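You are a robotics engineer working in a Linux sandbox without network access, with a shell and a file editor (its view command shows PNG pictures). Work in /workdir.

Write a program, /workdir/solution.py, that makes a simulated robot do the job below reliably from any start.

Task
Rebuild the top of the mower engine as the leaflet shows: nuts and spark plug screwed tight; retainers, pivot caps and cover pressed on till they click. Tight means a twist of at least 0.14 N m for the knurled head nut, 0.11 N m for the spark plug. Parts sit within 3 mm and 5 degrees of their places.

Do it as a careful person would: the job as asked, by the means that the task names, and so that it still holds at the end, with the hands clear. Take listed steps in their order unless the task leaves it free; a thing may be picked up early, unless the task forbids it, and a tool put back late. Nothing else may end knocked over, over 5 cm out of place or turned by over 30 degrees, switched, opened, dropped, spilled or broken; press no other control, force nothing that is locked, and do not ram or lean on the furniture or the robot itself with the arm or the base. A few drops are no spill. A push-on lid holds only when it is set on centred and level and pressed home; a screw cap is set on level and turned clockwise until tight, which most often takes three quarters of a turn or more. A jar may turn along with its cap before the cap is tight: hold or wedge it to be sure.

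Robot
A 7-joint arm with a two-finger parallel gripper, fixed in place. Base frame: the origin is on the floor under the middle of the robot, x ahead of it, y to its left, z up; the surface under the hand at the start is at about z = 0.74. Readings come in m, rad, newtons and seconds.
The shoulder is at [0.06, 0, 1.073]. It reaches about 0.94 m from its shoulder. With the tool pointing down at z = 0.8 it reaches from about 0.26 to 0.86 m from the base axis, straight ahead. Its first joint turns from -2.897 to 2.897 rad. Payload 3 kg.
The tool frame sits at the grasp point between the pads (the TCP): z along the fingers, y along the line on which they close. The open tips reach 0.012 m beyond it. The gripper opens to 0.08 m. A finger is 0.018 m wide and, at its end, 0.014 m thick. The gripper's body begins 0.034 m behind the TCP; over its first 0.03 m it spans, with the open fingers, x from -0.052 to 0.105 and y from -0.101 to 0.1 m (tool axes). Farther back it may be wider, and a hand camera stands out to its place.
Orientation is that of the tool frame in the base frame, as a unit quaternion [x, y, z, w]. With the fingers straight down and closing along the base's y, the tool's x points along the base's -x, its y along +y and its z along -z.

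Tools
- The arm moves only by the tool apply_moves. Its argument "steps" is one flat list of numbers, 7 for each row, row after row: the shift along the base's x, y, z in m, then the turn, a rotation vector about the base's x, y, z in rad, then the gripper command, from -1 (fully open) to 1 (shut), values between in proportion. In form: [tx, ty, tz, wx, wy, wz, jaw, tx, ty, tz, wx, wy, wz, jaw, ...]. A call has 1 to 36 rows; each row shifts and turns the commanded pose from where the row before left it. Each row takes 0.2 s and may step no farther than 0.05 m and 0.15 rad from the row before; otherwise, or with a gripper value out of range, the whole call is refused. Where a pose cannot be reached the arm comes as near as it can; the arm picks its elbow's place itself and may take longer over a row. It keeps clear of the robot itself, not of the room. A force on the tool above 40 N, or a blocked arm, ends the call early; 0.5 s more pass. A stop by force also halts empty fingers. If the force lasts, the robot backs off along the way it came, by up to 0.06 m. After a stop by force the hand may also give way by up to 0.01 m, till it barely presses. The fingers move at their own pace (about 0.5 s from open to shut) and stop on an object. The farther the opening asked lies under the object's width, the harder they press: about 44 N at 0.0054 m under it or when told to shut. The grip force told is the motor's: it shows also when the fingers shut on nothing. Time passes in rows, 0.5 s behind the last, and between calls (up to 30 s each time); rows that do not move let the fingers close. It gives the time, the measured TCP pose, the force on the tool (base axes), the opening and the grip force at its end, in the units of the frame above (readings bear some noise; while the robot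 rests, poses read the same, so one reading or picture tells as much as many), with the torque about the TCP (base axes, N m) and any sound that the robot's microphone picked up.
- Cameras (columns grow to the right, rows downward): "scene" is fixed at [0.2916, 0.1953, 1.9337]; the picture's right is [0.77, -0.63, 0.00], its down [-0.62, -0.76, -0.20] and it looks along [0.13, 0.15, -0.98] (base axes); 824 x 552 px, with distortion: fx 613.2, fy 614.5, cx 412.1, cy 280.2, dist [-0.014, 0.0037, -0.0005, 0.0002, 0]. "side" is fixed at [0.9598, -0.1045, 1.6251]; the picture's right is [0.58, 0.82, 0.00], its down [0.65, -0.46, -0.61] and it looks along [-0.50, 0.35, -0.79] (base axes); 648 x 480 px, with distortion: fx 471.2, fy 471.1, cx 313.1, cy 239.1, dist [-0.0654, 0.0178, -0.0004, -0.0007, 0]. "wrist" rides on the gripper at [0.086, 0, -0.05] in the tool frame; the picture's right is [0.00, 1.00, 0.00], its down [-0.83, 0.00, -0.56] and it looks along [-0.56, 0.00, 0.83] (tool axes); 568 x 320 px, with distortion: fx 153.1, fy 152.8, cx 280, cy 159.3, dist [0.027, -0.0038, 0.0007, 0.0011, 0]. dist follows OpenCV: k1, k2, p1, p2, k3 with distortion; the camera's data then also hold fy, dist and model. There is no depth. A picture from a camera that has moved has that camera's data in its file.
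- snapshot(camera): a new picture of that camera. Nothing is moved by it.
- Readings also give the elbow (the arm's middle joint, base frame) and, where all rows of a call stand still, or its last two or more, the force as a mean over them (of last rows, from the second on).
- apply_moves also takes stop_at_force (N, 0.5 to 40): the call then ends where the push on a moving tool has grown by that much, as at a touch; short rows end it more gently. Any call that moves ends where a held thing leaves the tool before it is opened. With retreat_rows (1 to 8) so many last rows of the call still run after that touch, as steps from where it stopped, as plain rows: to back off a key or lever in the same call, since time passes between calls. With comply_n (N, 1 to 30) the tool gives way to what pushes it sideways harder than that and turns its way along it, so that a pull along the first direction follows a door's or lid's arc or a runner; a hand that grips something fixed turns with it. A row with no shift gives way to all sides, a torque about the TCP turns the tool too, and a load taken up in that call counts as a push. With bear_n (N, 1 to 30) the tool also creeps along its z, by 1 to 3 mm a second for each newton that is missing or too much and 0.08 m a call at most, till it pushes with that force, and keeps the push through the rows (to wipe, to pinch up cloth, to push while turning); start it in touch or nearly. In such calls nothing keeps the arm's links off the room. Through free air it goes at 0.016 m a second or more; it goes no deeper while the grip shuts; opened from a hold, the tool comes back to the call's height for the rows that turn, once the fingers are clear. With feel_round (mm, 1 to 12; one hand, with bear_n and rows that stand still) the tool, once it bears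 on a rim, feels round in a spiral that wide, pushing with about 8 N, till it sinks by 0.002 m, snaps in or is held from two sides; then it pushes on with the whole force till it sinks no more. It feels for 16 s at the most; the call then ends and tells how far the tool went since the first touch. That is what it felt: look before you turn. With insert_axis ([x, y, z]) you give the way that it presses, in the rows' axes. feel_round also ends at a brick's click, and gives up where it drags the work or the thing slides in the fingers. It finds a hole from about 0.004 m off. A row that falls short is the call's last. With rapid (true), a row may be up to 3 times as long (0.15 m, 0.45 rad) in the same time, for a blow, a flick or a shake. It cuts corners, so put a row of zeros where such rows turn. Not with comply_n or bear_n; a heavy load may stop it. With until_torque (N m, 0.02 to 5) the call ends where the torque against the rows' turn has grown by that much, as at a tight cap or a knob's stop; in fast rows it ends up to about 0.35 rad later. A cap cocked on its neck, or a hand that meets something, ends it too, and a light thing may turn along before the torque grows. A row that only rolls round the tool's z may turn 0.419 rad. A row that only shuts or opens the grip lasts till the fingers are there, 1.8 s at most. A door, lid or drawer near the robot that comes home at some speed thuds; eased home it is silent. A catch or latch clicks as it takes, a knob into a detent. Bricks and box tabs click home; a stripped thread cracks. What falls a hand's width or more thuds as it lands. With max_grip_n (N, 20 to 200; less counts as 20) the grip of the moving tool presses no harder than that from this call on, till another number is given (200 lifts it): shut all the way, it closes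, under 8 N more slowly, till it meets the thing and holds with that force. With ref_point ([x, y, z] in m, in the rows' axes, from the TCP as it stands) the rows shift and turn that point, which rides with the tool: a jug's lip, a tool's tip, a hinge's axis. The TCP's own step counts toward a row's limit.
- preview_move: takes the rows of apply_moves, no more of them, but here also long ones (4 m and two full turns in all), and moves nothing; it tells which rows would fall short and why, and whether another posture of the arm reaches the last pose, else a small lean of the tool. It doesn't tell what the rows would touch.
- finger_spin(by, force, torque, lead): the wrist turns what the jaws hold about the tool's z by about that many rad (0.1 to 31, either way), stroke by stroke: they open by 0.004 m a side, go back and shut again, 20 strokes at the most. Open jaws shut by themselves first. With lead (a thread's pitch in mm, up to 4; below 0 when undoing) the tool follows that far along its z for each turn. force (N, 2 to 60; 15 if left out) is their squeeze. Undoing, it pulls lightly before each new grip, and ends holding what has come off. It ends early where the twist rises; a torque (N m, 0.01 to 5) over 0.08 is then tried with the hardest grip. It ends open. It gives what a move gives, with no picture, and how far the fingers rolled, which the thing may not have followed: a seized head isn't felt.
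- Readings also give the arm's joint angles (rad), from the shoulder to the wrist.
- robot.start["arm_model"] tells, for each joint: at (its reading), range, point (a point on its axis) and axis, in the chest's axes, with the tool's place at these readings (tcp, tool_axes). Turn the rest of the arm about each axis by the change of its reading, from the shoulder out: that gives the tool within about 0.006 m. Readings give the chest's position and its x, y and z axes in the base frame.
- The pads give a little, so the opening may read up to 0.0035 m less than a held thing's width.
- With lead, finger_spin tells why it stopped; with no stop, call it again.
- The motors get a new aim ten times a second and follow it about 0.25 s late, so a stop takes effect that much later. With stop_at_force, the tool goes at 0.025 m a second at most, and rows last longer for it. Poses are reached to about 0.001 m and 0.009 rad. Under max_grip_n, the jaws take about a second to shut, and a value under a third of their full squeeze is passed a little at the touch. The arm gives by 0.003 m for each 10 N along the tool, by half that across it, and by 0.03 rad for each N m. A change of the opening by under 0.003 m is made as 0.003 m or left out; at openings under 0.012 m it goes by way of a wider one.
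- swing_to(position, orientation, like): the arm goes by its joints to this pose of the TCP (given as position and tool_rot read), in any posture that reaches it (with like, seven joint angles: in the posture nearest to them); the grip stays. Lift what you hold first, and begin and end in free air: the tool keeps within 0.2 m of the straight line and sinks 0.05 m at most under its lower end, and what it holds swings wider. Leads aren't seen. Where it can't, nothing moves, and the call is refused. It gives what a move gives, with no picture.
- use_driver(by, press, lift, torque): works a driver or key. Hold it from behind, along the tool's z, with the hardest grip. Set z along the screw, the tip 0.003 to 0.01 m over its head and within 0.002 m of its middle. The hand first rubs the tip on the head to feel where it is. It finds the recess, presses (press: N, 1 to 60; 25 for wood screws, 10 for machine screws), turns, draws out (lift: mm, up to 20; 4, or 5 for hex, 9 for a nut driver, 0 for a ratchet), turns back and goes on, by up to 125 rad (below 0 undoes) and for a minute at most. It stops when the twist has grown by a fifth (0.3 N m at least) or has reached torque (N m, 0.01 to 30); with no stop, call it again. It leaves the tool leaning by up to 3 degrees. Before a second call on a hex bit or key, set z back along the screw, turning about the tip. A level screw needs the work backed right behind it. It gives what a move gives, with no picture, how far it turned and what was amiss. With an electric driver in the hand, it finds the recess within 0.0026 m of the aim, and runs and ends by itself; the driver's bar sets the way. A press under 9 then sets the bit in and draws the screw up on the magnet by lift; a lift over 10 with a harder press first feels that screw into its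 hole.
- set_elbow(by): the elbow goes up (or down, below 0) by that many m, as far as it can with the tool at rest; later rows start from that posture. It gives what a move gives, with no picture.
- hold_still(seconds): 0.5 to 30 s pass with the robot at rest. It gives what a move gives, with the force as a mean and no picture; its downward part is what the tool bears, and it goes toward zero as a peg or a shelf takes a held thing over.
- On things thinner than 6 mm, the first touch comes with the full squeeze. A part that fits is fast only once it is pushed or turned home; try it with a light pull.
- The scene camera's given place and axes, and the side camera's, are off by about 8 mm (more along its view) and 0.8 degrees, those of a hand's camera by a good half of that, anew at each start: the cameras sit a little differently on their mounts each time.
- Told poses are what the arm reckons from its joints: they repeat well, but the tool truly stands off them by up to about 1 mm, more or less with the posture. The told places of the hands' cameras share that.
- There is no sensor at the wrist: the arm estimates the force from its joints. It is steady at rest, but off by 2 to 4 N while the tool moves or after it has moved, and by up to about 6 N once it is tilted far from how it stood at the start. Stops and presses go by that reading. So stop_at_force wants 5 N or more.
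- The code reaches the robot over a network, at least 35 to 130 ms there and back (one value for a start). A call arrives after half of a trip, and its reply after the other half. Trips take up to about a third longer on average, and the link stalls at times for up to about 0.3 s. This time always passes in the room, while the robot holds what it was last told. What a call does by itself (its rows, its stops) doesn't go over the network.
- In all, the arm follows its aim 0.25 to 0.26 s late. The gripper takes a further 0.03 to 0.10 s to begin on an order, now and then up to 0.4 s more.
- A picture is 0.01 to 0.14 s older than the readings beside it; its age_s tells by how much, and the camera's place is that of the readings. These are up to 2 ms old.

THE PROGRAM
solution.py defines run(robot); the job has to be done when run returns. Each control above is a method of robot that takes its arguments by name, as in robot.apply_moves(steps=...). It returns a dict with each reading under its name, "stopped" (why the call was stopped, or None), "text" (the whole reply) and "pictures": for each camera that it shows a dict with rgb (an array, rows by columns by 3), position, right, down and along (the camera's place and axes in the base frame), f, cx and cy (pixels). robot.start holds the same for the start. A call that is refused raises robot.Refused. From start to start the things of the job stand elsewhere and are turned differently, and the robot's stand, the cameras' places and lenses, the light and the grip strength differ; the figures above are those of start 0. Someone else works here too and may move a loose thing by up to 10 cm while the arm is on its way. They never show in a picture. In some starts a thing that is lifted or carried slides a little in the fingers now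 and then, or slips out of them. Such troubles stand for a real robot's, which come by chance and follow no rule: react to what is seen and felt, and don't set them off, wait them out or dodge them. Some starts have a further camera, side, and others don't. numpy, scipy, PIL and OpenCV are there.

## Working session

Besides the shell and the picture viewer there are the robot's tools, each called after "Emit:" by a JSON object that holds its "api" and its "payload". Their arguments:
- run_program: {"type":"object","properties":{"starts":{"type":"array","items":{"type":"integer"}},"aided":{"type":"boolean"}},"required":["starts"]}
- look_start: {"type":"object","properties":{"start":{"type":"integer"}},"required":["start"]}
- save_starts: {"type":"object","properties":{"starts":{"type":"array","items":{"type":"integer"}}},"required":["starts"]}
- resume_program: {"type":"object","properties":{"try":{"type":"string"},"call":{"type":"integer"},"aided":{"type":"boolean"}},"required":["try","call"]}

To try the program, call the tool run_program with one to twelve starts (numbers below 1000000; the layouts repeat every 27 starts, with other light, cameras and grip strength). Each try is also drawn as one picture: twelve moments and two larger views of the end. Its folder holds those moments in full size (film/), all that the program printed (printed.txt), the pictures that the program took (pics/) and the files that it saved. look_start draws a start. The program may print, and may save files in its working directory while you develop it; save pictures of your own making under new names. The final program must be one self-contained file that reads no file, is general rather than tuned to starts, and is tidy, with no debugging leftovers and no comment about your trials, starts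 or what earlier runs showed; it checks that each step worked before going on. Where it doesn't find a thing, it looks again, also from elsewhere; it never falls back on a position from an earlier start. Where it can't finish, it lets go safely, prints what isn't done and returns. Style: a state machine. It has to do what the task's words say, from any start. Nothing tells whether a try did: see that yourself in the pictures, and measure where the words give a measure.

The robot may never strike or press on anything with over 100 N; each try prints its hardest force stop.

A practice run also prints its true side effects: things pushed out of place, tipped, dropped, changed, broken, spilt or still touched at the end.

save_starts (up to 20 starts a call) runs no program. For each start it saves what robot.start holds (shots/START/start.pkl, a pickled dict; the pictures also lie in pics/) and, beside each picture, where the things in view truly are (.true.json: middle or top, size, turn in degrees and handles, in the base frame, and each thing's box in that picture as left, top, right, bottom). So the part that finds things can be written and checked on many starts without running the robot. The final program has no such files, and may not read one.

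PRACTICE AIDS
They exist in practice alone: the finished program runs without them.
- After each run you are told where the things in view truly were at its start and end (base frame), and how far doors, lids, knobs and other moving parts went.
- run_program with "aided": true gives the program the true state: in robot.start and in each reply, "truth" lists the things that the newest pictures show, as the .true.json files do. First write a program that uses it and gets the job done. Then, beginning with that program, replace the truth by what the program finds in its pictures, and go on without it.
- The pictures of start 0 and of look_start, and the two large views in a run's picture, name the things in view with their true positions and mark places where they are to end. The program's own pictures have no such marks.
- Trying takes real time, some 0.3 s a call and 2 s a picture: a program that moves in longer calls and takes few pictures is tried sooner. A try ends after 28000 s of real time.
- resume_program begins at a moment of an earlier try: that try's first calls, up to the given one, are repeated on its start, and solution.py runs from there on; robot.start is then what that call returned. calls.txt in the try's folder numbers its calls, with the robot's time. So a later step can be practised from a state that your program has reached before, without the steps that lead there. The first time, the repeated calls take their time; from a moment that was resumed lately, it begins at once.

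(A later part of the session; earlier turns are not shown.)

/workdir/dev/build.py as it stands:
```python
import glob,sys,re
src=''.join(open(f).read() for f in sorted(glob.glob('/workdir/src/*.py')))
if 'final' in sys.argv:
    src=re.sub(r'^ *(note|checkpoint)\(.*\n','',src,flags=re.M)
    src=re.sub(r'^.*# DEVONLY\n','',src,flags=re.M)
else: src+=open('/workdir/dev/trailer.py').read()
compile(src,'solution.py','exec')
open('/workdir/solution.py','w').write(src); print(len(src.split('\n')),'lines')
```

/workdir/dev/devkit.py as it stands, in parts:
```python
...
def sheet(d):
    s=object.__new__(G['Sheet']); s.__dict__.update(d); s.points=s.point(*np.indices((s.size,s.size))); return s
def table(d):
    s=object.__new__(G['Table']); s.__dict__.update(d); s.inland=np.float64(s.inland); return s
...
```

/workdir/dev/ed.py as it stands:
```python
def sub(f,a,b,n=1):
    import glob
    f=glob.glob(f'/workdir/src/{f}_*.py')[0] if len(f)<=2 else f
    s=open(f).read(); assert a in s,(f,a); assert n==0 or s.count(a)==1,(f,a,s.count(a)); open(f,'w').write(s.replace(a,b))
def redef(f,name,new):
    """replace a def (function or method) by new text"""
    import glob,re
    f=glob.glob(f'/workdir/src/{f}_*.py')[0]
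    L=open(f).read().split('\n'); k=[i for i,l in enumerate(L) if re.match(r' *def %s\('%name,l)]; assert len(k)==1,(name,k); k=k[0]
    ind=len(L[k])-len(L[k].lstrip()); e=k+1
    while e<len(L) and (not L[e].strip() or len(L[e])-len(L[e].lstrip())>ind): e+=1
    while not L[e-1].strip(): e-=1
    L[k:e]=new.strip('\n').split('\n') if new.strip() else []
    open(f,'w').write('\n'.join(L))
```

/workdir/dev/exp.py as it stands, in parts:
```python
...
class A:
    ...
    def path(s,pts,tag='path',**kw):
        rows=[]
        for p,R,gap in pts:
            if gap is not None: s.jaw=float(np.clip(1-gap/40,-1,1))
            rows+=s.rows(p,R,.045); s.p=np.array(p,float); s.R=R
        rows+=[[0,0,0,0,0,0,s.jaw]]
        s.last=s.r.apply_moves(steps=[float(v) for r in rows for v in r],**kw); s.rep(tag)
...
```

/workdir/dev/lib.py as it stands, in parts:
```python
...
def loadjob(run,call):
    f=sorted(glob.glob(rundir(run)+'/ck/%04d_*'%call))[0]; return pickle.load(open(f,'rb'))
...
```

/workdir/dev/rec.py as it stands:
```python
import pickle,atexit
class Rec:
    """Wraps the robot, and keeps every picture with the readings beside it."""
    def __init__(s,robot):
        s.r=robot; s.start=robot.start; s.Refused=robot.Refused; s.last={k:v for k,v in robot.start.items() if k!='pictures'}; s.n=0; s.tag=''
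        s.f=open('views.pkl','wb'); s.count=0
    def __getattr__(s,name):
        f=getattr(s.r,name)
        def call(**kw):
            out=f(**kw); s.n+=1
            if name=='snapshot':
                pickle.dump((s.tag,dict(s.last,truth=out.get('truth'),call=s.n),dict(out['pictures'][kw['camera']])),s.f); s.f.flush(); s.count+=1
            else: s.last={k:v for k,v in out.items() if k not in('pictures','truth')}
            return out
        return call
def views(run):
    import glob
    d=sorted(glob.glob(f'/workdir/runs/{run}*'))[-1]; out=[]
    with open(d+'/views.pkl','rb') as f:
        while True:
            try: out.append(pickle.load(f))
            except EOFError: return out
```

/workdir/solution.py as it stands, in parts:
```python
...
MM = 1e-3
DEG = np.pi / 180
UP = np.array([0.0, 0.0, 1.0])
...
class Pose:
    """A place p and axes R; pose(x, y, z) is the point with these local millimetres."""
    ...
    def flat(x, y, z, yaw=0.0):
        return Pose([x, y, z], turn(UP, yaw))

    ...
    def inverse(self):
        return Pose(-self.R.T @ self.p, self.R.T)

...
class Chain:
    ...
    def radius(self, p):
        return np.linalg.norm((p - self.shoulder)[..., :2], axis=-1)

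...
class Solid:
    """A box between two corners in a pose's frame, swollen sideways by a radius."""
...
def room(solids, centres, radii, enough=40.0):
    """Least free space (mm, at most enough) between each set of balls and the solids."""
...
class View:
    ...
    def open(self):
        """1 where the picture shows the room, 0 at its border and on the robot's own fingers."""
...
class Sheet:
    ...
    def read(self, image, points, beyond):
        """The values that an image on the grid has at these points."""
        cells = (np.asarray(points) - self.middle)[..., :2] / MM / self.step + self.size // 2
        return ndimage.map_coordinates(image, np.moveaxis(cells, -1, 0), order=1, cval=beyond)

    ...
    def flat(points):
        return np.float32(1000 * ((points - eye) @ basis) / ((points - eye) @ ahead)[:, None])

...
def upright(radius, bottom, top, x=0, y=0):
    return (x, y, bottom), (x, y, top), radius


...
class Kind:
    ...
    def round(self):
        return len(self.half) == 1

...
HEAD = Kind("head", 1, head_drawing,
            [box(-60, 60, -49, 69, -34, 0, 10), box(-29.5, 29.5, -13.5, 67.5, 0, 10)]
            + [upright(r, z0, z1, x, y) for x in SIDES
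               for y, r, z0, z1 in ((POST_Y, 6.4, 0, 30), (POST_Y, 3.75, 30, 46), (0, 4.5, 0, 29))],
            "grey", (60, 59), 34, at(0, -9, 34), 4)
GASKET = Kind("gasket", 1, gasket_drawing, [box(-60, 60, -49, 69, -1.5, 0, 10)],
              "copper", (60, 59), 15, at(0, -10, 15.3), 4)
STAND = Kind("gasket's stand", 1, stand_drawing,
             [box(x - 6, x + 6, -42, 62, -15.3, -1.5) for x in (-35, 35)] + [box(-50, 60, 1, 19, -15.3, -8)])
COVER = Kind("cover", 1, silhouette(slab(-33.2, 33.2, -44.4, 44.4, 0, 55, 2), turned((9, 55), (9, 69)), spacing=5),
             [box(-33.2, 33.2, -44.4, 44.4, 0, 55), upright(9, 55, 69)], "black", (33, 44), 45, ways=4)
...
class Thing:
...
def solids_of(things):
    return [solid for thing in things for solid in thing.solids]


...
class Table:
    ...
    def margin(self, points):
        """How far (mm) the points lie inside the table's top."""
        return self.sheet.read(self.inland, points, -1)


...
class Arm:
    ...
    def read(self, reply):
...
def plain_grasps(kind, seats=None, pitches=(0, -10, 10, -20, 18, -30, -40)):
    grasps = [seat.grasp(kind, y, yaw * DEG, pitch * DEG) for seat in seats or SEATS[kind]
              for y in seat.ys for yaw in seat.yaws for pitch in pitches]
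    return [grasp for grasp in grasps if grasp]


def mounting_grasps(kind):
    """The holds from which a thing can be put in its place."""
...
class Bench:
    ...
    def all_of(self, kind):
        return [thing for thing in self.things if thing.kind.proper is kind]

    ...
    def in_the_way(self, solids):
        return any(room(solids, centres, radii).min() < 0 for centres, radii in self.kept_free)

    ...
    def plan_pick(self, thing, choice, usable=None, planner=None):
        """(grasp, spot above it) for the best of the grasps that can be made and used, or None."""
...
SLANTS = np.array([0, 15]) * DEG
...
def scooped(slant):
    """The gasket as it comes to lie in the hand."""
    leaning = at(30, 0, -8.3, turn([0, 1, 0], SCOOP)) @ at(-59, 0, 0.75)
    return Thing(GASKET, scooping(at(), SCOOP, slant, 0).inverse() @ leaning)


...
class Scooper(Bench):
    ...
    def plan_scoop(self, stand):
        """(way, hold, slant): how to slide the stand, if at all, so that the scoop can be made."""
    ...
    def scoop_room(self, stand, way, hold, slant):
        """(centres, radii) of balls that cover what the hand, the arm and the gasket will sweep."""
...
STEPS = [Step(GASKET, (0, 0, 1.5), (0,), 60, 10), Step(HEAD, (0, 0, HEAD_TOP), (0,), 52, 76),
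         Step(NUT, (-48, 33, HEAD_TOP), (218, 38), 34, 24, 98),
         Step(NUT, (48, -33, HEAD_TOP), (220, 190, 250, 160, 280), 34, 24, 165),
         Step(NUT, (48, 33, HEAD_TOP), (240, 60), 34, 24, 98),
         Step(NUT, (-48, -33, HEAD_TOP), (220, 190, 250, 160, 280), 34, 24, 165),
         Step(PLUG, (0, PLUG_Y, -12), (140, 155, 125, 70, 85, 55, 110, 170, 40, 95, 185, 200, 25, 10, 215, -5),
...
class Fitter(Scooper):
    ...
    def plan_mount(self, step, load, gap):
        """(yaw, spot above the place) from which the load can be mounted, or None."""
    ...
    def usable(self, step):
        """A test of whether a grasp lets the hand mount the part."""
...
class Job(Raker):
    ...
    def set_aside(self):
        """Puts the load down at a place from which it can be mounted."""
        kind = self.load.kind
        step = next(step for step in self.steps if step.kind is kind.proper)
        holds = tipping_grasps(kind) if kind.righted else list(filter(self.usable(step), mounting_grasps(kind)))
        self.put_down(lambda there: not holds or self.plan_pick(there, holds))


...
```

Emit:
{"api": "run_program", "payload": {"starts": [201], "aided": true}}

```text
start 201: the program ran to its end; ended at 2758 s after 1479 calls; force stops 0; side effects: none; picture: runs/072_start201/film.png
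truly, at the start (base frame, m): copper head gasket middle [0.795, 0.163, 0.755], turned -106.0 degrees; cylinder head middle [0.563, 0.13, 0.78], turned -174.0 degrees; push rod middle [0.796, -0.328, 0.808], turned -72.0 degrees; valve spring middle [0.717, -0.484, 0.75], turned -2.0 degrees; rocker arm middle [0.577, 0.45, 0.745], turned -63.0 degrees; push rod middle [0.81, -0.379, 0.808], turned -73.0 degrees; valve spring middle [0.609, -0.215, 0.75], turned -101.0 degrees; rocker arm middle [0.839, 0.291, 0.745], turned 18.0 degrees; knurled head nut middle [0.535, -0.015, 0.749], turned 24.0 degrees; knurled head nut middle [0.697, -0.225, 0.749], turned 153.0 degrees; knurled head nut middle [0.583, -0.354, 0.749], turned -89.0 degrees; knurled head nut middle [0.626, -0.396, 0.749], turned -29.0 degrees; spark plug middle [0.854, -0.355, 0.75], turned -171.0 degrees; spring retainer middle [0.528, -0.092, 0.744], turned -74.0 degrees; spring retainer middle [0.616, -0.513, 0.744], turned -23.0 degrees; red pivot cap middle [0.76, -0.214, 0.748], turned -126.0 degrees
truly, at the end (base frame, m): copper head gasket middle [0.697, -0.05, 0.901], turned -90.0 degrees; cylinder head middle [0.697, -0.05, 0.942], turned -90.0 degrees; push rod middle [0.741, -0.034, 0.903], turned -89.0 degrees; valve spring middle [0.688, -0.034, 0.945], turned 38.0 degrees; rocker arm middle [0.715, -0.066, 0.971], turned 90.0 degrees; push rod middle [0.741, -0.066, 0.903], turned -92.0 degrees; valve spring middle [0.688, -0.066, 0.945], turned -166.0 degrees; rocker arm middle [0.715, -0.034, 0.971], turned -90.0 degrees; knurled head nut middle [0.72, -0.002, 0.944], turned 85.0 degrees; knurled head nut middle [0.72, -0.098, 0.944], turned -81.0 degrees; knurled head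 nut middle [0.654, -0.002, 0.944], turned 21.0 degrees; knurled head nut middle [0.654, -0.098, 0.944], turned 9.0 degrees; spark plug middle [0.653, -0.05, 0.958], turned 140.0 degrees; spring retainer middle [0.688, -0.066, 0.96], turned -156.0 degrees; spring retainer middle [0.687, -0.034, 0.96], turned 23.0 degrees; red pivot cap middle [0.715, -0.066, 0.978], turned 14.0 degrees
Trouble: the load slipped out of the fingers.
Trouble: the load slipped out of the fingers.
The engine's top is rebuilt.
```

```bash
cd /workdir; ls tmp/hook.py 2>&1; sed -n 1,45p runs/072_start201/notes.txt | cut -c1-170; ls runs/072_start201/ck | head -5; cat src/ik_gasket.py
```

```text
ls: cannot access 'tmp/hook.py': No such file or directory
[2 v1 t0] == LOCATE gasket cpu=0.03 wall=1.10
[26 v7 t42] calibrate match=0.92 mount=(-0.90,1.34,4.4,-0.65,15.6,-5.1) z=898.9
[33 v7 t55] deck touch above=0.45 z=899.4
[33 v7 t55] calibrate match=0.92 mount=(-1.03,1.61,4.0,-0.40,16.3,-6.2) z=899.4
[34 v7 t57] == SURVEY gasket cpu=1.35 wall=20.6
[62 v14 t103] slow cpu=11.6 effort=7
[66 v15 t123] holder match=0.96 seen=1.00 moved=(-1.62,0.30,0.00)
[66 v15 t123] slot match=0.89 seen=1.00 lean=(4.7,-1.13,-0.20)
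[66 v15 t123] slot match=1.00 seen=0.97 lean=(-6.0,-8.0,-0.26)
[66 v15 t123] == PREPARE gasket cpu=13.8 wall=54.0
[66 v15 t123] relocate cover at=(-316.4,-111.6,-160.0)
[70 v16 t132] sight cover match=1.00 seen=1.00 share=0.86 moved=2.2
[77 v16 t142] grip cover gap=67.0 force=40.3 miss=(0.12,-0.00,-0.30) cost=0.00
[78 v16 t144] carry lift=0 far=558.5 got=0
[78 v16 t144] carry lift=45 far=558.5 got=120
[80 v16 t151] over ok=1 far=475.2
[82 v16 t158] arrived off=0.41
[94 v18 t178] sight gasket match=0.81 seen=1.00 share=0.74 moved=1.04
[101 v18 t190] rail gap=9.0
[104 v18 t197] == FETCH gasket cpu=15.2 wall=84.8
[106 v19 t198] measure gasket match=0.84 seen=0.93 at=(0.16,2.4,0.17) turn=(-0.30,-0.21,0.17)
[106 v19 t198] measure gasket's stand match=0.88 seen=0.37 at=(0.93,-1.76,0.00) turn=(0.00,0.00,0.16)
[106 v19 t198] offset left=(-33.8,-24.1,0.00) yaw=0.01 tilt=0.37
[109 v19 t204] gasket touch above=0.20
[113 v20 t211] measure gasket match=0.91 seen=0.96 at=(9.0,8.4,0.61) turn=(0.16,0.51,-0.19)
[113 v20 t211] measure gasket's stand match=0.89 seen=0.42 at=(-3.2,-1.35,0.00) turn=(0.00,0.00,0.42)
[113 v20 t211] offset left=(-18.1,-13.8,0.00) yaw=-0.59 tilt=0.33
[116 v20 t216] gasket touch above=0.30
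[120 v21 t222] measure gasket match=0.90 seen=1.00 at=(1.93,3.6,0.36) turn=(-0.14,0.02,-0.17)
[120 v21 t222] measure gasket's stand match=0.83 seen=0.47 at=(-0.42,-0.04,0.00) turn=(0.00,0.00,-0.58)
[120 v21 t222] offset left=(-4.9,-5.5,0.00) yaw=-0.18 tilt=0.43
[125 v21 t230] gasket touch above=0.10
[129 v22 t235] measure gasket match=0.86 seen=1.00 at=(-0.52,0.22,0.09) turn=(-0.23,0.13,-0.16)
[129 v22 t235] measure gasket's stand match=0.76 seen=0.59 at=(0.34,-0.06,0.00) turn=(0.00,0.00,0.28)
[129 v22 t235] offset left=(-0.24,-1.33,0.00) yaw=-0.61 tilt=0.68
[135 v23 t249] leaning slant=0.00 match=0.86 seen=0.97 edge=(0.36,38.4,5.8) turn=(-0.43,49.6,0.13) foot=(38.7,10.4,-8.9)
[137 v23 t252] pinch gap=1.10
[137 v23 t252] held tcp=(-59.0,10.4,-0.75)
[139 v24 t254] == MOUNT gasket cpu=17.3 wall=109.2
[140 v24 t259] over ok=1 far=202.9
[142 v24 t264] arrived off=0.11
[145 v25 t268] held gasket aimed=0.94 match=0.88 at=(6.0,-0.01,0.03) turn=0.19 steep=0.95
[149 v25 t279] == FASTEN gasket cpu=18.4 wall=121.3
[149 v25 t279] == CHECK gasket cpu=18.4 wall=121.3
[153 v26 t287] inspect gasket 90 0 match=0.71 seen=0.93 at=(-0.19,-0.64,0.00) turn=0.50 share=0.68
0002_LOCATE.pkl
0034_SURVEY.pkl
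0066_PREPARE.pkl
0104_FETCH.pkl
0139_MOUNT.pkl
# ------------------------------------------------------------------------------------------------
# Taking the gasket. It is wider than the jaws and lies on two rails, so it is tipped up with one
# finger, its far edge caught behind the far rail, until it can be pinched by its faces.
# ------------------------------------------------------------------------------------------------

SCOOP = 52 * DEG        # how steeply the fingers point down when they scoop
SLANTS = np.array([0, 15]) * DEG
CLEAR = -34.5           # the shift on its stand at which the gasket can be tipped up
RAIL_GAP = 56.0         # of the fingers when they come at a rail, one of them pushing the gasket


def scooping(stand, lean, slant, gap=80.0):
    """The tool that has the gasket's near edge on its lower pad when the gasket leans this much.

    slant swings the wrist toward the robot.
    """
    R = (stand.R @ turn([np.sin(lean), 0, np.cos(lean)], slant) @ turn([0, 1, 0], SCOOP - 90 * DEG)
         @ pointing(90 * DEG))
    edge = stand(30 - 119 * np.cos(lean), 10 - 8 * np.sign(slant), 119 * np.sin(lean) - 8.3)
    pad = [9 * np.sign(slant), -np.sign(R[2, 1]) * gap / 2, 0]
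    return Pose(edge - R @ pad * MM, R)


def scoop_path(stand, slant):
    """The way of the open hand down beside the gasket, under its edge and up."""
    path = [scooping(stand, lean * DEG, slant) for lean in (6.7, *range(8, 54, 2))]
    beside = path[0].shifted(stand.R @ [-22, 0, 1.6] * MM)
    return [beside.raised(45), beside] + path


def scooped(slant):
    """The gasket as it comes to lie in the hand."""
    leaning = at(30, 0, -8.3, turn([0, 1, 0], SCOOP)) @ at(-59, 0, 0.75)
    return Thing(GASKET, scooping(at(), SCOOP, slant, 0).inverse() @ leaning)


def slide_path(way, hold, lead=28):
    """The way of the hand down before the stand, onto a rail's end and on with the stand."""
    before = way[0].moved(y=-lead) @ hold
    return [before.raised(50), before] + [pose @ hold for pose in way]


class Scooper(Bench):
    def __init__(self, robot):
        super().__init__(robot)
        self.slants = SLANTS    # those from which the gasket can be mounted
        self.scenes = [self.arm.overview()]     # pictures of the room's camera
        self.stand_moves = []   # (way, hold) for each time that the stand has been slid

    def start_of(self, path, gap, planner=None):
        """The Spot from which the hand can run along a path at the gasket's stand, or None.

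        With a planner of its own it is asked ahead of time, and leaves the arm some reach to spare.
        """
        bend, planner = (0.9, planner) if planner else (0.68, self.planner)
        but = self.all_of(GASKET) + self.all_of(STAND)
        return planner.first(path[:1], gap, suits=lambda pose, joints: joints[3] > bend and planner.passes(
            pose, joints, path[1:], gap, but) is not None)

    def plan_scoop(self, stand):
        """(way, hold, slant): how to slide the stand, if at all, so that the scoop can be made."""
        planner = Planner(self.chain, self.level, self.fixed)
        solids = solids_of(thing for thing in self.fixed if thing is not stand)
        for slant in self.slants:
            if self.start_of(scoop_path(stand.pose, slant), 80, planner):
                return [], None, slant
        for slant, angle, pull, aside in itertools.product(self.slants, range(0, 100, 20), (50, 90), (0, 30, -30)):
            there = stand.pose.moved(aside, -pull)
            way = [stand.pose] + [there.spun(a * DEG, there(0, 10)) for a in range(0, angle + 1, 10)]
            rim = np.array([pose.points(slab(-60, 60, -40, 91, -10, 0, 10)) for pose in way[1:]])
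            if room(solids, rim, np.zeros(1)).min() < 8 or not self.start_of(scoop_path(way[-1], slant), 80, planner):
                continue
            for x, pitch in itertools.product((-35, 35), (0, 12)):
                hold = at(x, -38, -11.3, pointing(90 * DEG, pitch * DEG)) @ at(z=-12)
                if self.start_of(slide_path(way, hold), RAIL_GAP, planner):
                    return way, hold, slant
        raise Trouble("the gasket cannot be scooped up")

    def scoop_room(self, stand, way, hold, slant):
        """(centres, radii) of balls that cover what the hand, the arm and the gasket will sweep."""
        sweeps = self.sweep(scoop_path((way or [stand.pose])[-1], slant), 80)
        if way:
            rim = lattice(np.linspace(-55, 55, 5), np.linspace(-45, 85, 6), (-8,), 12)
            sweeps += [(np.array([pose.points(rim[:, :3]) for pose in way]), rim[:, 3]),
                       *self.sweep(slide_path(way, hold), RAIL_GAP)]
        return sweeps

    def slide_stand(self, way, hold, lead=28):
        """Takes the stand by the near end of a rail and slides it over the table."""
        arm, (stand,) = self.arm, self.all_of(STAND)
        path = slide_path(way, hold, lead)
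        spot = self.start_of(path, RAIL_GAP)
        if spot is None:
            raise Trouble("there is no room to slide the gasket's stand")
        self.travel(spot, RAIL_GAP)
        arm.settle(path[1].raised(16))
        if arm.touch(path[1], 8, 5) or arm.touch(way[0].moved(y=2) @ hold, 10):
            raise Trouble("the fingers met something on their way to the gasket's stand")
        arm.glide(path[2])
        arm.grip(arm.SHUT)
        note("rail", gap=arm.gap)
        if not 6 < arm.gap < 13:
            raise Trouble("the fingers did not close on the stand's rail")
        if not arm.follow(path[3:], 8):
            raise Trouble("the gasket's stand met something")
        stand.pose = way[-1]
        arm.grip(24)
        arm.glide(way[-1].moved(y=-5) @ hold, way[-1].moved(y=-5, z=50) @ hold, step=15)

    def return_stand(self):
        while self.stand_moves:
            way, hold = self.stand_moves.pop()
            self.slide_stand([self.all_of(STAND)[0].pose] + way[-2::-1], at(y=10) @ hold, 0)

    def measure_gasket(self, gasket, stand):
        """Looks how the gasket lies on its stand, and where that stands."""
        azimuth = self.chain.azimuth(stand.pose.p)
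        view = self.view_from(
            [Pose(stand.pose(-15, 10, 85), pointing(stand.pose.yaw + 90 * DEG))]
            + [Pose(stand.pose(-15, 10, 95) - back * MM * heading(azimuth), pointing(azimuth)) for back in (0, 30, 60)])
        if view is None:
            raise Trouble("the gasket is out of reach")
        if stand.pose is gasket.pose:
            seen = self.sight(gasket)
            if not seen:
                self.search(gasket)
            stand.pose = gasket.pose
            return seen
        for thing, freedom in ((gasket, FREE), (stand, FLAT)):
            level = Pose.flat(*thing.pose.p[:2], stand.pose.p[2], thing.pose.yaw)
            poses = [level.moved(x, y, 0, yaw * DEG) for x in np.arange(-21, 22, 1.5)
                     for y in np.arange(-12, 13, 2) for yaw in range(-9, 10, 3)]
            rows = thing.kind.drawing(thing.pose.local(view.camera.p))
            guess = poses[np.argmax(contrast(view, poses, rows, thing.kind.colour))]
            found = fit([view], thing.kind.drawing, guess, freedom)
            note("measure", thing.kind.name, match=found.match, seen=found.seen, at=thing.pose.local(found.pose.p), turn=rotvec(thing.pose.R.T @ found.pose.R) / DEG)
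            if found.match > 0.5:
                thing.pose = found.pose
            elif thing is gasket:
                self.search(gasket)
                return False
            view = view.without(gasket.solids)
            view.paint(view.open, gasket.pose.points(ring(0, 0, 0, 31.5)), 1.0)
        return True

    def shift_gasket(self, gasket, stand):
        """Works the gasket along its stand till it is square and its far edge just clear of the far rail."""
        for _ in range(12):
            if self.measure_gasket(gasket, stand):
                twist = wrap(stand.pose.yaw - gasket.pose.yaw)
                askew = min(40 * abs(twist), 2)
                left = np.array([CLEAR - askew, 0, 0]) - stand.pose.local(gasket.pose.p) * [1, 1, 0]
                note("offset", left=left, yaw=-twist / DEG, tilt=gasket.pose.tilt / DEG)
                if not (-125 < left[0] < 58 and abs(left[1]) < 70):
                    raise Trouble("the gasket is off its stand")
                if abs(twist) > 6.5 * DEG and abs(left[1]) < 20 and -50 < left[0] < 20:
                    self.drag_gasket(gasket, stand, np.zeros(3), np.clip(1.2 * twist, -0.35, 0.35))
                elif -3 < left[0] < 3.5 - askew and abs(left[1]) < 7:
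                    return
                elif left[0] < 3.5 - askew or gasket.pose.tilt > 4 * DEG or not self.push_gasket(gasket, stand, left):
                    self.drag_gasket(gasket, stand, left)
        raise Trouble("the gasket does not slide on its stand")

    def drag_gasket(self, gasket, stand, left, twist=0.0):
        """Strokes the gasket with the finger tips; it follows them part of the way.

        One that is perched on a single rail is stroked over that rail, which holds it level.
        """
        arm, (x, y, _) = self.arm, stand.pose.local(gasket.pose.p)
        perched, gap = not CLEAR - 6 < x < 22, 56.0 if twist else arm.SHUT
        stroke = stand.pose.R @ left * min(1.2, (22 if perched else 50) / (np.linalg.norm(left) + 1e-9)) * MM
        place = stand.pose(np.copysign(35, x), 10 + y / 2) + stroke / 2 if perched else stand.pose(-30, 10)
        yaws = (0, 180, 20, 160) if twist else (90, 60, 120, 30, 150, 0, 180, 210)
        for pitch, yaw in itertools.product((0,) if twist else (0, -20, 20), yaws):
            R = pointing(stand.pose.yaw + yaw * DEG + twist / 2, pitch * DEG)
            end = Pose(place, R).moved(-9 * np.sign(pitch), 0, -12)
            start = end.shifted(-stroke).spun(-twist)
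            spot = self.start_of([start.raised(30), start, end], gap)
            if spot:
                break
        else:
            raise Trouble("the gasket is out of reach")
        self.travel(spot, gap)
        arm.settle(start.raised(9 + 3 * perched))
        if not arm.touch(start.raised(-4), 5):
            raise Trouble("the fingers did not find the gasket")
        note("gasket touch", above=self.above(end))
        down = min(self.above(end), 0.5) - 0.8
        start, end = start.raised(down), end.raised(down)
        arm.follow(between(start, end, 3, 0.04) if twist else [start, end], 3)
        gasket.pose = gasket.pose.shifted(0.7 * stroke).spun(0.5 * twist)
        arm.glide(arm.aim.raised(15))

    def push_gasket(self, gasket, stand, left):
        """Pushes the gasket back by its near edge with the side of a finger, if that can be reached."""
        arm = self.arm
        end = Pose(stand.pose(CLEAR - 60 - 14.5, 10 - left[1], -2), pointing(stand.pose.yaw + 90 * DEG))
        start = end.shifted(stand.pose.R @ [-left[0] - 8, 0, 0] * MM)
        spot = self.start_of([start.raised(40), start, end], arm.SHUT)
        if spot is None:
            return False
        self.travel(spot, arm.SHUT)
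        arm.settle(start.raised(8))
        if arm.touch(start, 6):
            end = end.raised(self.above(end) + 0.5)
        arm.glide(end, step=4)
        gasket.pose = gasket.pose.shifted(stand.pose.R @ [left[0], 0, 0] * MM)
        arm.glide(arm.aim.shifted(stand.pose.R @ [-5, 0, 0] * MM), start.raised(40))
        return True

    def take_gasket(self, gasket):
        arm, (stand,) = self.arm, self.all_of(STAND)
        self.shift_gasket(gasket, stand)
        middle = stand.pose.moved(0, stand.pose.local(gasket.pose.p)[1])
        for slant in self.slants:
            path = scoop_path(middle, slant)
            spot = self.start_of(path, 80)
            if spot:
                break
        else:
            raise Trouble("there is no room to scoop the gasket up")
        self.travel(spot, 80)
        arm.settle(path[1], 10)
        if arm.touch(path[2], 7) or not arm.send([(pose, 80.0) for pose in path[3:] + path[-1:]]):
            raise Trouble("the finger did not get under the gasket")
        view = arm.look()
        guesses = [middle @ at(x, 0, -8.3, turn([0, 1, 0], lean * DEG)) @ at(-60, 0, 1.5)
                   for x, lean in ((30, 53), (33, 52), (36, 51), (39, 49), (42, 48), (46, 47))]
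        found = max((fit([view], gasket_drawing, guess, FREE, (5, 4, 3, 2, 1.5, 1.5)) for guess in guesses),
                    key=lambda found: found.match)
        seen = arm.pose.inverse() @ found.pose
        note("leaning", slant=slant / DEG, match=found.match, seen=found.seen, edge=seen(-60, 10) / MM, turn=rotvec(middle.R.T @ found.pose.R) / DEG, foot=middle.local(found.pose(60, 10)))
        if found.match < 0.5:
            arm.send([(pose, 80.0) for pose in path[:0:-1]])
            raise Trouble("the gasket did not tip up")
        inward = unit(seen.R[:, 0] * [1, 0, 1])
        deeper = np.clip(seen(-60, 10) @ inward + 1 * MM, 0, 14 * MM) * inward
        arm.send([(scooping(middle, SCOOP, slant, gap) @ Pose(deeper), gap) for gap in range(72, 0, -8)])
        arm.grip(arm.SHUT)
        note("pinch", gap=arm.gap)
        if arm.gap < 0.15:
            raise Trouble("the fingers did not close on the gasket")
        straighten = turn(np.cross(seen.R[:, 2], [0, np.sign(seen.R[1, 2]), 0]), 1)
        pose = Pose(seen(-60, 10) * [1, 0, 1] - deeper, straighten @ seen.R).moved(60, -10, 0.75)
        note("held", tcp=pose.local(np.zeros(3)))
        self.loose.remove(gasket)
        self.hold(GASKET, Grasp(pose.inverse(), pose.inverse(), 1.5, 10), pose)
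        arm.glide(arm.aim.raised(40), step=10)
        self.scenes = [*self.scenes, arm.overview()]

    def measure_held_gasket(self):
        """The hand's camera sees the held gasket edge on, so the room's camera measures it."""
        view, hand = self.arm.overview(), self.arm.pose
        aimed = max((aim_at_deck(scene, self.deck) for scene in self.scenes), key=lambda found: found.match)
        view.mount, pose = aimed.mount, hand @ self.load.pose
        poses = [pose.moved(x, y).spun(angle * DEG, hand.p) for x in np.arange(-4.5, 10, 1.5)
                 for y in np.arange(-4.5, 5, 1.5) for angle in range(-12, 13)]
        rows = gasket_drawing(pose.local(view.camera.p))
        found = fit([view], gasket_drawing, poses[np.argmax(contrast(view, poses, rows, GASKET.colour))],
                    (0.003, 0.003, 0.0003, 0, 0, 0.03), (2, 1.5, 1.5))
        note("held gasket", aimed=aimed.match, match=found.match, at=pose.local(found.pose.p), turn=wrap(found.pose.yaw - pose.yaw) / DEG, steep=unit(view.camera.p - pose.p)[2])
        if aimed.match > 0.65 and found.match > 0.65 and unit(view.camera.p - pose.p)[2] > 0.45:
            self.load.pose = hand.inverse() @ found.pose
```

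```bash
cd /workdir; cp tmp/final_071.py solution.py; cat > tmp/s10.py <<'E'
import sys; sys.path.insert(0,'/workdir/dev')
from lib import *
import time
job=loadjob('072_start201',66)
(gasket,),(stand,)=job.all_of(GASKET),job.all_of(STAND)
job.slants=[s for s in SLANTS if job.plan_mount(STEPS[0],scooped(s),1.5)]
way,hold,slant=job.plan_scoop(stand); job.kept_free=job.scoop_room(stand,way,hold,slant)
for t in job.loose:
    r=min(room(t.solids,c,r).min() for c,r in job.kept_free)
    if r<30: print(t.kind.name,r)
head,=job.all_of(HEAD); cover,=job.all_of(COVER)
head.pose=Pose.flat(0.669,-0.312,job.level,-117*DEG)@HEAD.rest
job.loose.remove(cover)
kind=COVER
points=job.table.sheet.points[::5,::5].reshape(-1,3); size=max(kind.half); rad=job.chain.radius(points); m=job.table.margin(points)
solids=solids_of(job.things)
low=room(solids,(points+5*MM*UP)[:,None],np.zeros(1),size+55.)
for edge,far,gap in ((45,.76,20),(45,.82,20),(25,.76,20),(15,.76,20),(45,.76,10),(20,.82,12),(20,.8,12)):
    ok=np.flatnonzero((m>edge+size)&(rad>.36)&(rad<far)&(low>size+gap))
    ok=[k for k in ok if not job.in_the_way([Solid(Pose(points[k]),*upright(1.5*size+10,0,2*size+15))])]
    print(edge,far,gap,len(ok),[tuple(np.round(points[k,:2],2).tolist()) for k in ok[:8]])
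E
python tmp/s10.py; python - <<'E'
import re
for l in open('/workdir/runs/071_start201/calls.txt').read().split('\n')[-14:]: print(l[:150])
E
```

```text
head 9.394951070153013
gasket -10.399999999999938
cover -10.062523818468417
rocker 19.792781967831687
45 0.76 20 0 []
45 0.82 20 10 [(0.59, -0.61), (0.59, -0.59), (0.61, -0.61), (0.61, -0.59), (0.63, -0.59), (0.67, 0.49), (0.67, 0.51), (0.69, 0.49)]
25 0.76 20 2 [(0.57, -0.45), (0.57, 0.53)]
15 0.76 20 10 [(0.55, -0.57), (0.55, -0.55), (0.55, -0.47), (0.55, -0.45), (0.55, -0.43), (0.55, -0.27), (0.55, 0.35), (0.55, 0.53)]
45 0.76 10 1 [(0.59, -0.45)]
20 0.82 12 60 [(0.55, -0.65), (0.55, -0.63), (0.55, -0.61), (0.55, -0.59), (0.55, -0.57), (0.55, -0.55), (0.55, -0.53), (0.55, -0.51)]
20 0.8 12 42 [(0.55, -0.63), (0.55, -0.61), (0.55, -0.59), (0.55, -0.57), (0.55, -0.55), (0.55, -0.53), (0.55, -0.51), (0.55, -0.49)]
102 215.4 s apply_moves
103 218.6 s apply_moves
104 219.7 s apply_moves
105 220.8 s apply_moves
106 221.7 s apply_moves
107 222.6 s apply_moves
108 223.4 s apply_moves
109 231.3 s apply_moves
110 239.1 s apply_moves
111 246.8 s apply_moves
112 250.4 s apply_moves
113 251.4 s apply_moves
114 254.4 s apply_moves
```

```bash
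cd /workdir; cat > tmp/e4.py <<'E'
import sys; sys.path.insert(0,'/workdir/dev')
from ed import *
redef('i','free_places','''
    def free_places(self, kind):
        """Poses on the table for the kind, the best first: those with ample room, then tight ones."""
        points, size = self.table.sheet.points[::5, ::5].reshape(-1, 3), max(kind.half)
        points = points[(self.table.margin(points) > 25 + size) & (abs(self.chain.radius(points) - 0.59) < 0.23)]
        radius, solids = self.chain.radius(points), solids_of(self.things)
        low, high = (room(solids, (points + height * MM * UP)[:, None], np.zeros(1), enough)
                     for height, enough in ((5, size + 55.0), (90, 130.0)))
        merit = (low + high / 2 - np.interp(radius, [0.36, 0.46, 0.64, 0.76], [20, 0, 0, 90])
                 - 10 * np.linalg.norm(points - self.arm.pose.p, axis=1))
        ample = (self.table.margin(points) > 45 + size) & (radius < 0.76) & (low > size + 20)
        for allowed in (ample, ~ample & (low > size + 12)):
            best = (points[k] for k in np.argsort(-merit) if allowed[k]
                    and not self.in_the_way([Solid(Pose(points[k]), *upright(1.5 * size + 10, 0, 2 * size + 15))]))
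            for point in itertools.islice(best, 0, 60, 3):
                azimuth = self.chain.azimuth(point)
                yield [Pose.flat(*point, azimuth + yaw * DEG) @ kind.rest for yaw in range(0, 360, 30)]
''')
E
python tmp/e4.py; cat > tmp/s11.py <<'E'
import sys; sys.path.insert(0,'/workdir/dev')
from lib import *
import time
class Got(Exception): pass
for hx,hy,hyaw in ((0.669,-0.312,-117),(0.66,-0.30,-60),(0.68,-0.33,0)):
    job=loadjob('072_start201',66)
    (gasket,),(stand,)=job.all_of(GASKET),job.all_of(STAND)
    job.slants=[s for s in SLANTS if job.plan_mount(STEPS[0],scooped(s),1.5)]
    way,hold,slant=job.plan_scoop(stand); job.kept_free=job.scoop_room(stand,way,hold,slant)
    head,=job.all_of(HEAD); cover,=job.all_of(COVER)
    head.pose=Pose.flat(hx,hy,job.level,hyaw*DEG)@HEAD.rest
    grasp,spot=job.plan_pick(cover,plain_grasps(COVER))
    job.loose.remove(cover); job.hold(COVER,grasp,grasp.held.inverse()); job.chain.effort=0
    def travel(spot,opening=None): raise Got(spot)
    job.travel=travel; t0=time.process_time()
    try: job.set_aside()
    except Got as g:
        p=g.args[0].pose.p; print('place',p.round(3),'radius',job.chain.radius(p).round(3),'edge',job.table.margin(p[None]).round(),'effort',job.chain.effort,round(time.process_time()-t0,1))
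        job.loose.append(Thing(COVER,Pose.flat(*p[:2],job.level,0))); job.load=None; job.chain.effort=0
        print(' head still mountable',bool(job.plan_pick(head,mounting_grasps(HEAD),job.usable(STEPS[1]))))
    except Trouble as e: print('TROUBLE',e)
E
python tmp/s11.py; python dev/build.py final; awk 'length>120' solution.py; python tmp/unused.py; diff tmp/final_071.py solution.py | wc -l; cp solution.py tmp/final_073.py
```

```text
place [0.566 0.37  0.843] radius 0.627 edge [89.] effort 23 0.2
 head still mountable True
place [0.566 0.37  0.843] radius 0.627 edge [89.] effort 23 0.2
 head still mountable True
place [0.566 0.37  0.843] radius 0.627 edge [89.] effort 23 0.2
 head still mountable True
2966 lines
local stand_drawing {'eye'}
local head_drawing {'eye'}
local head_holes_drawing {'eye'}
local holder_drawing {'eye'}
local leaflet_drawing {'eye'}
28
```

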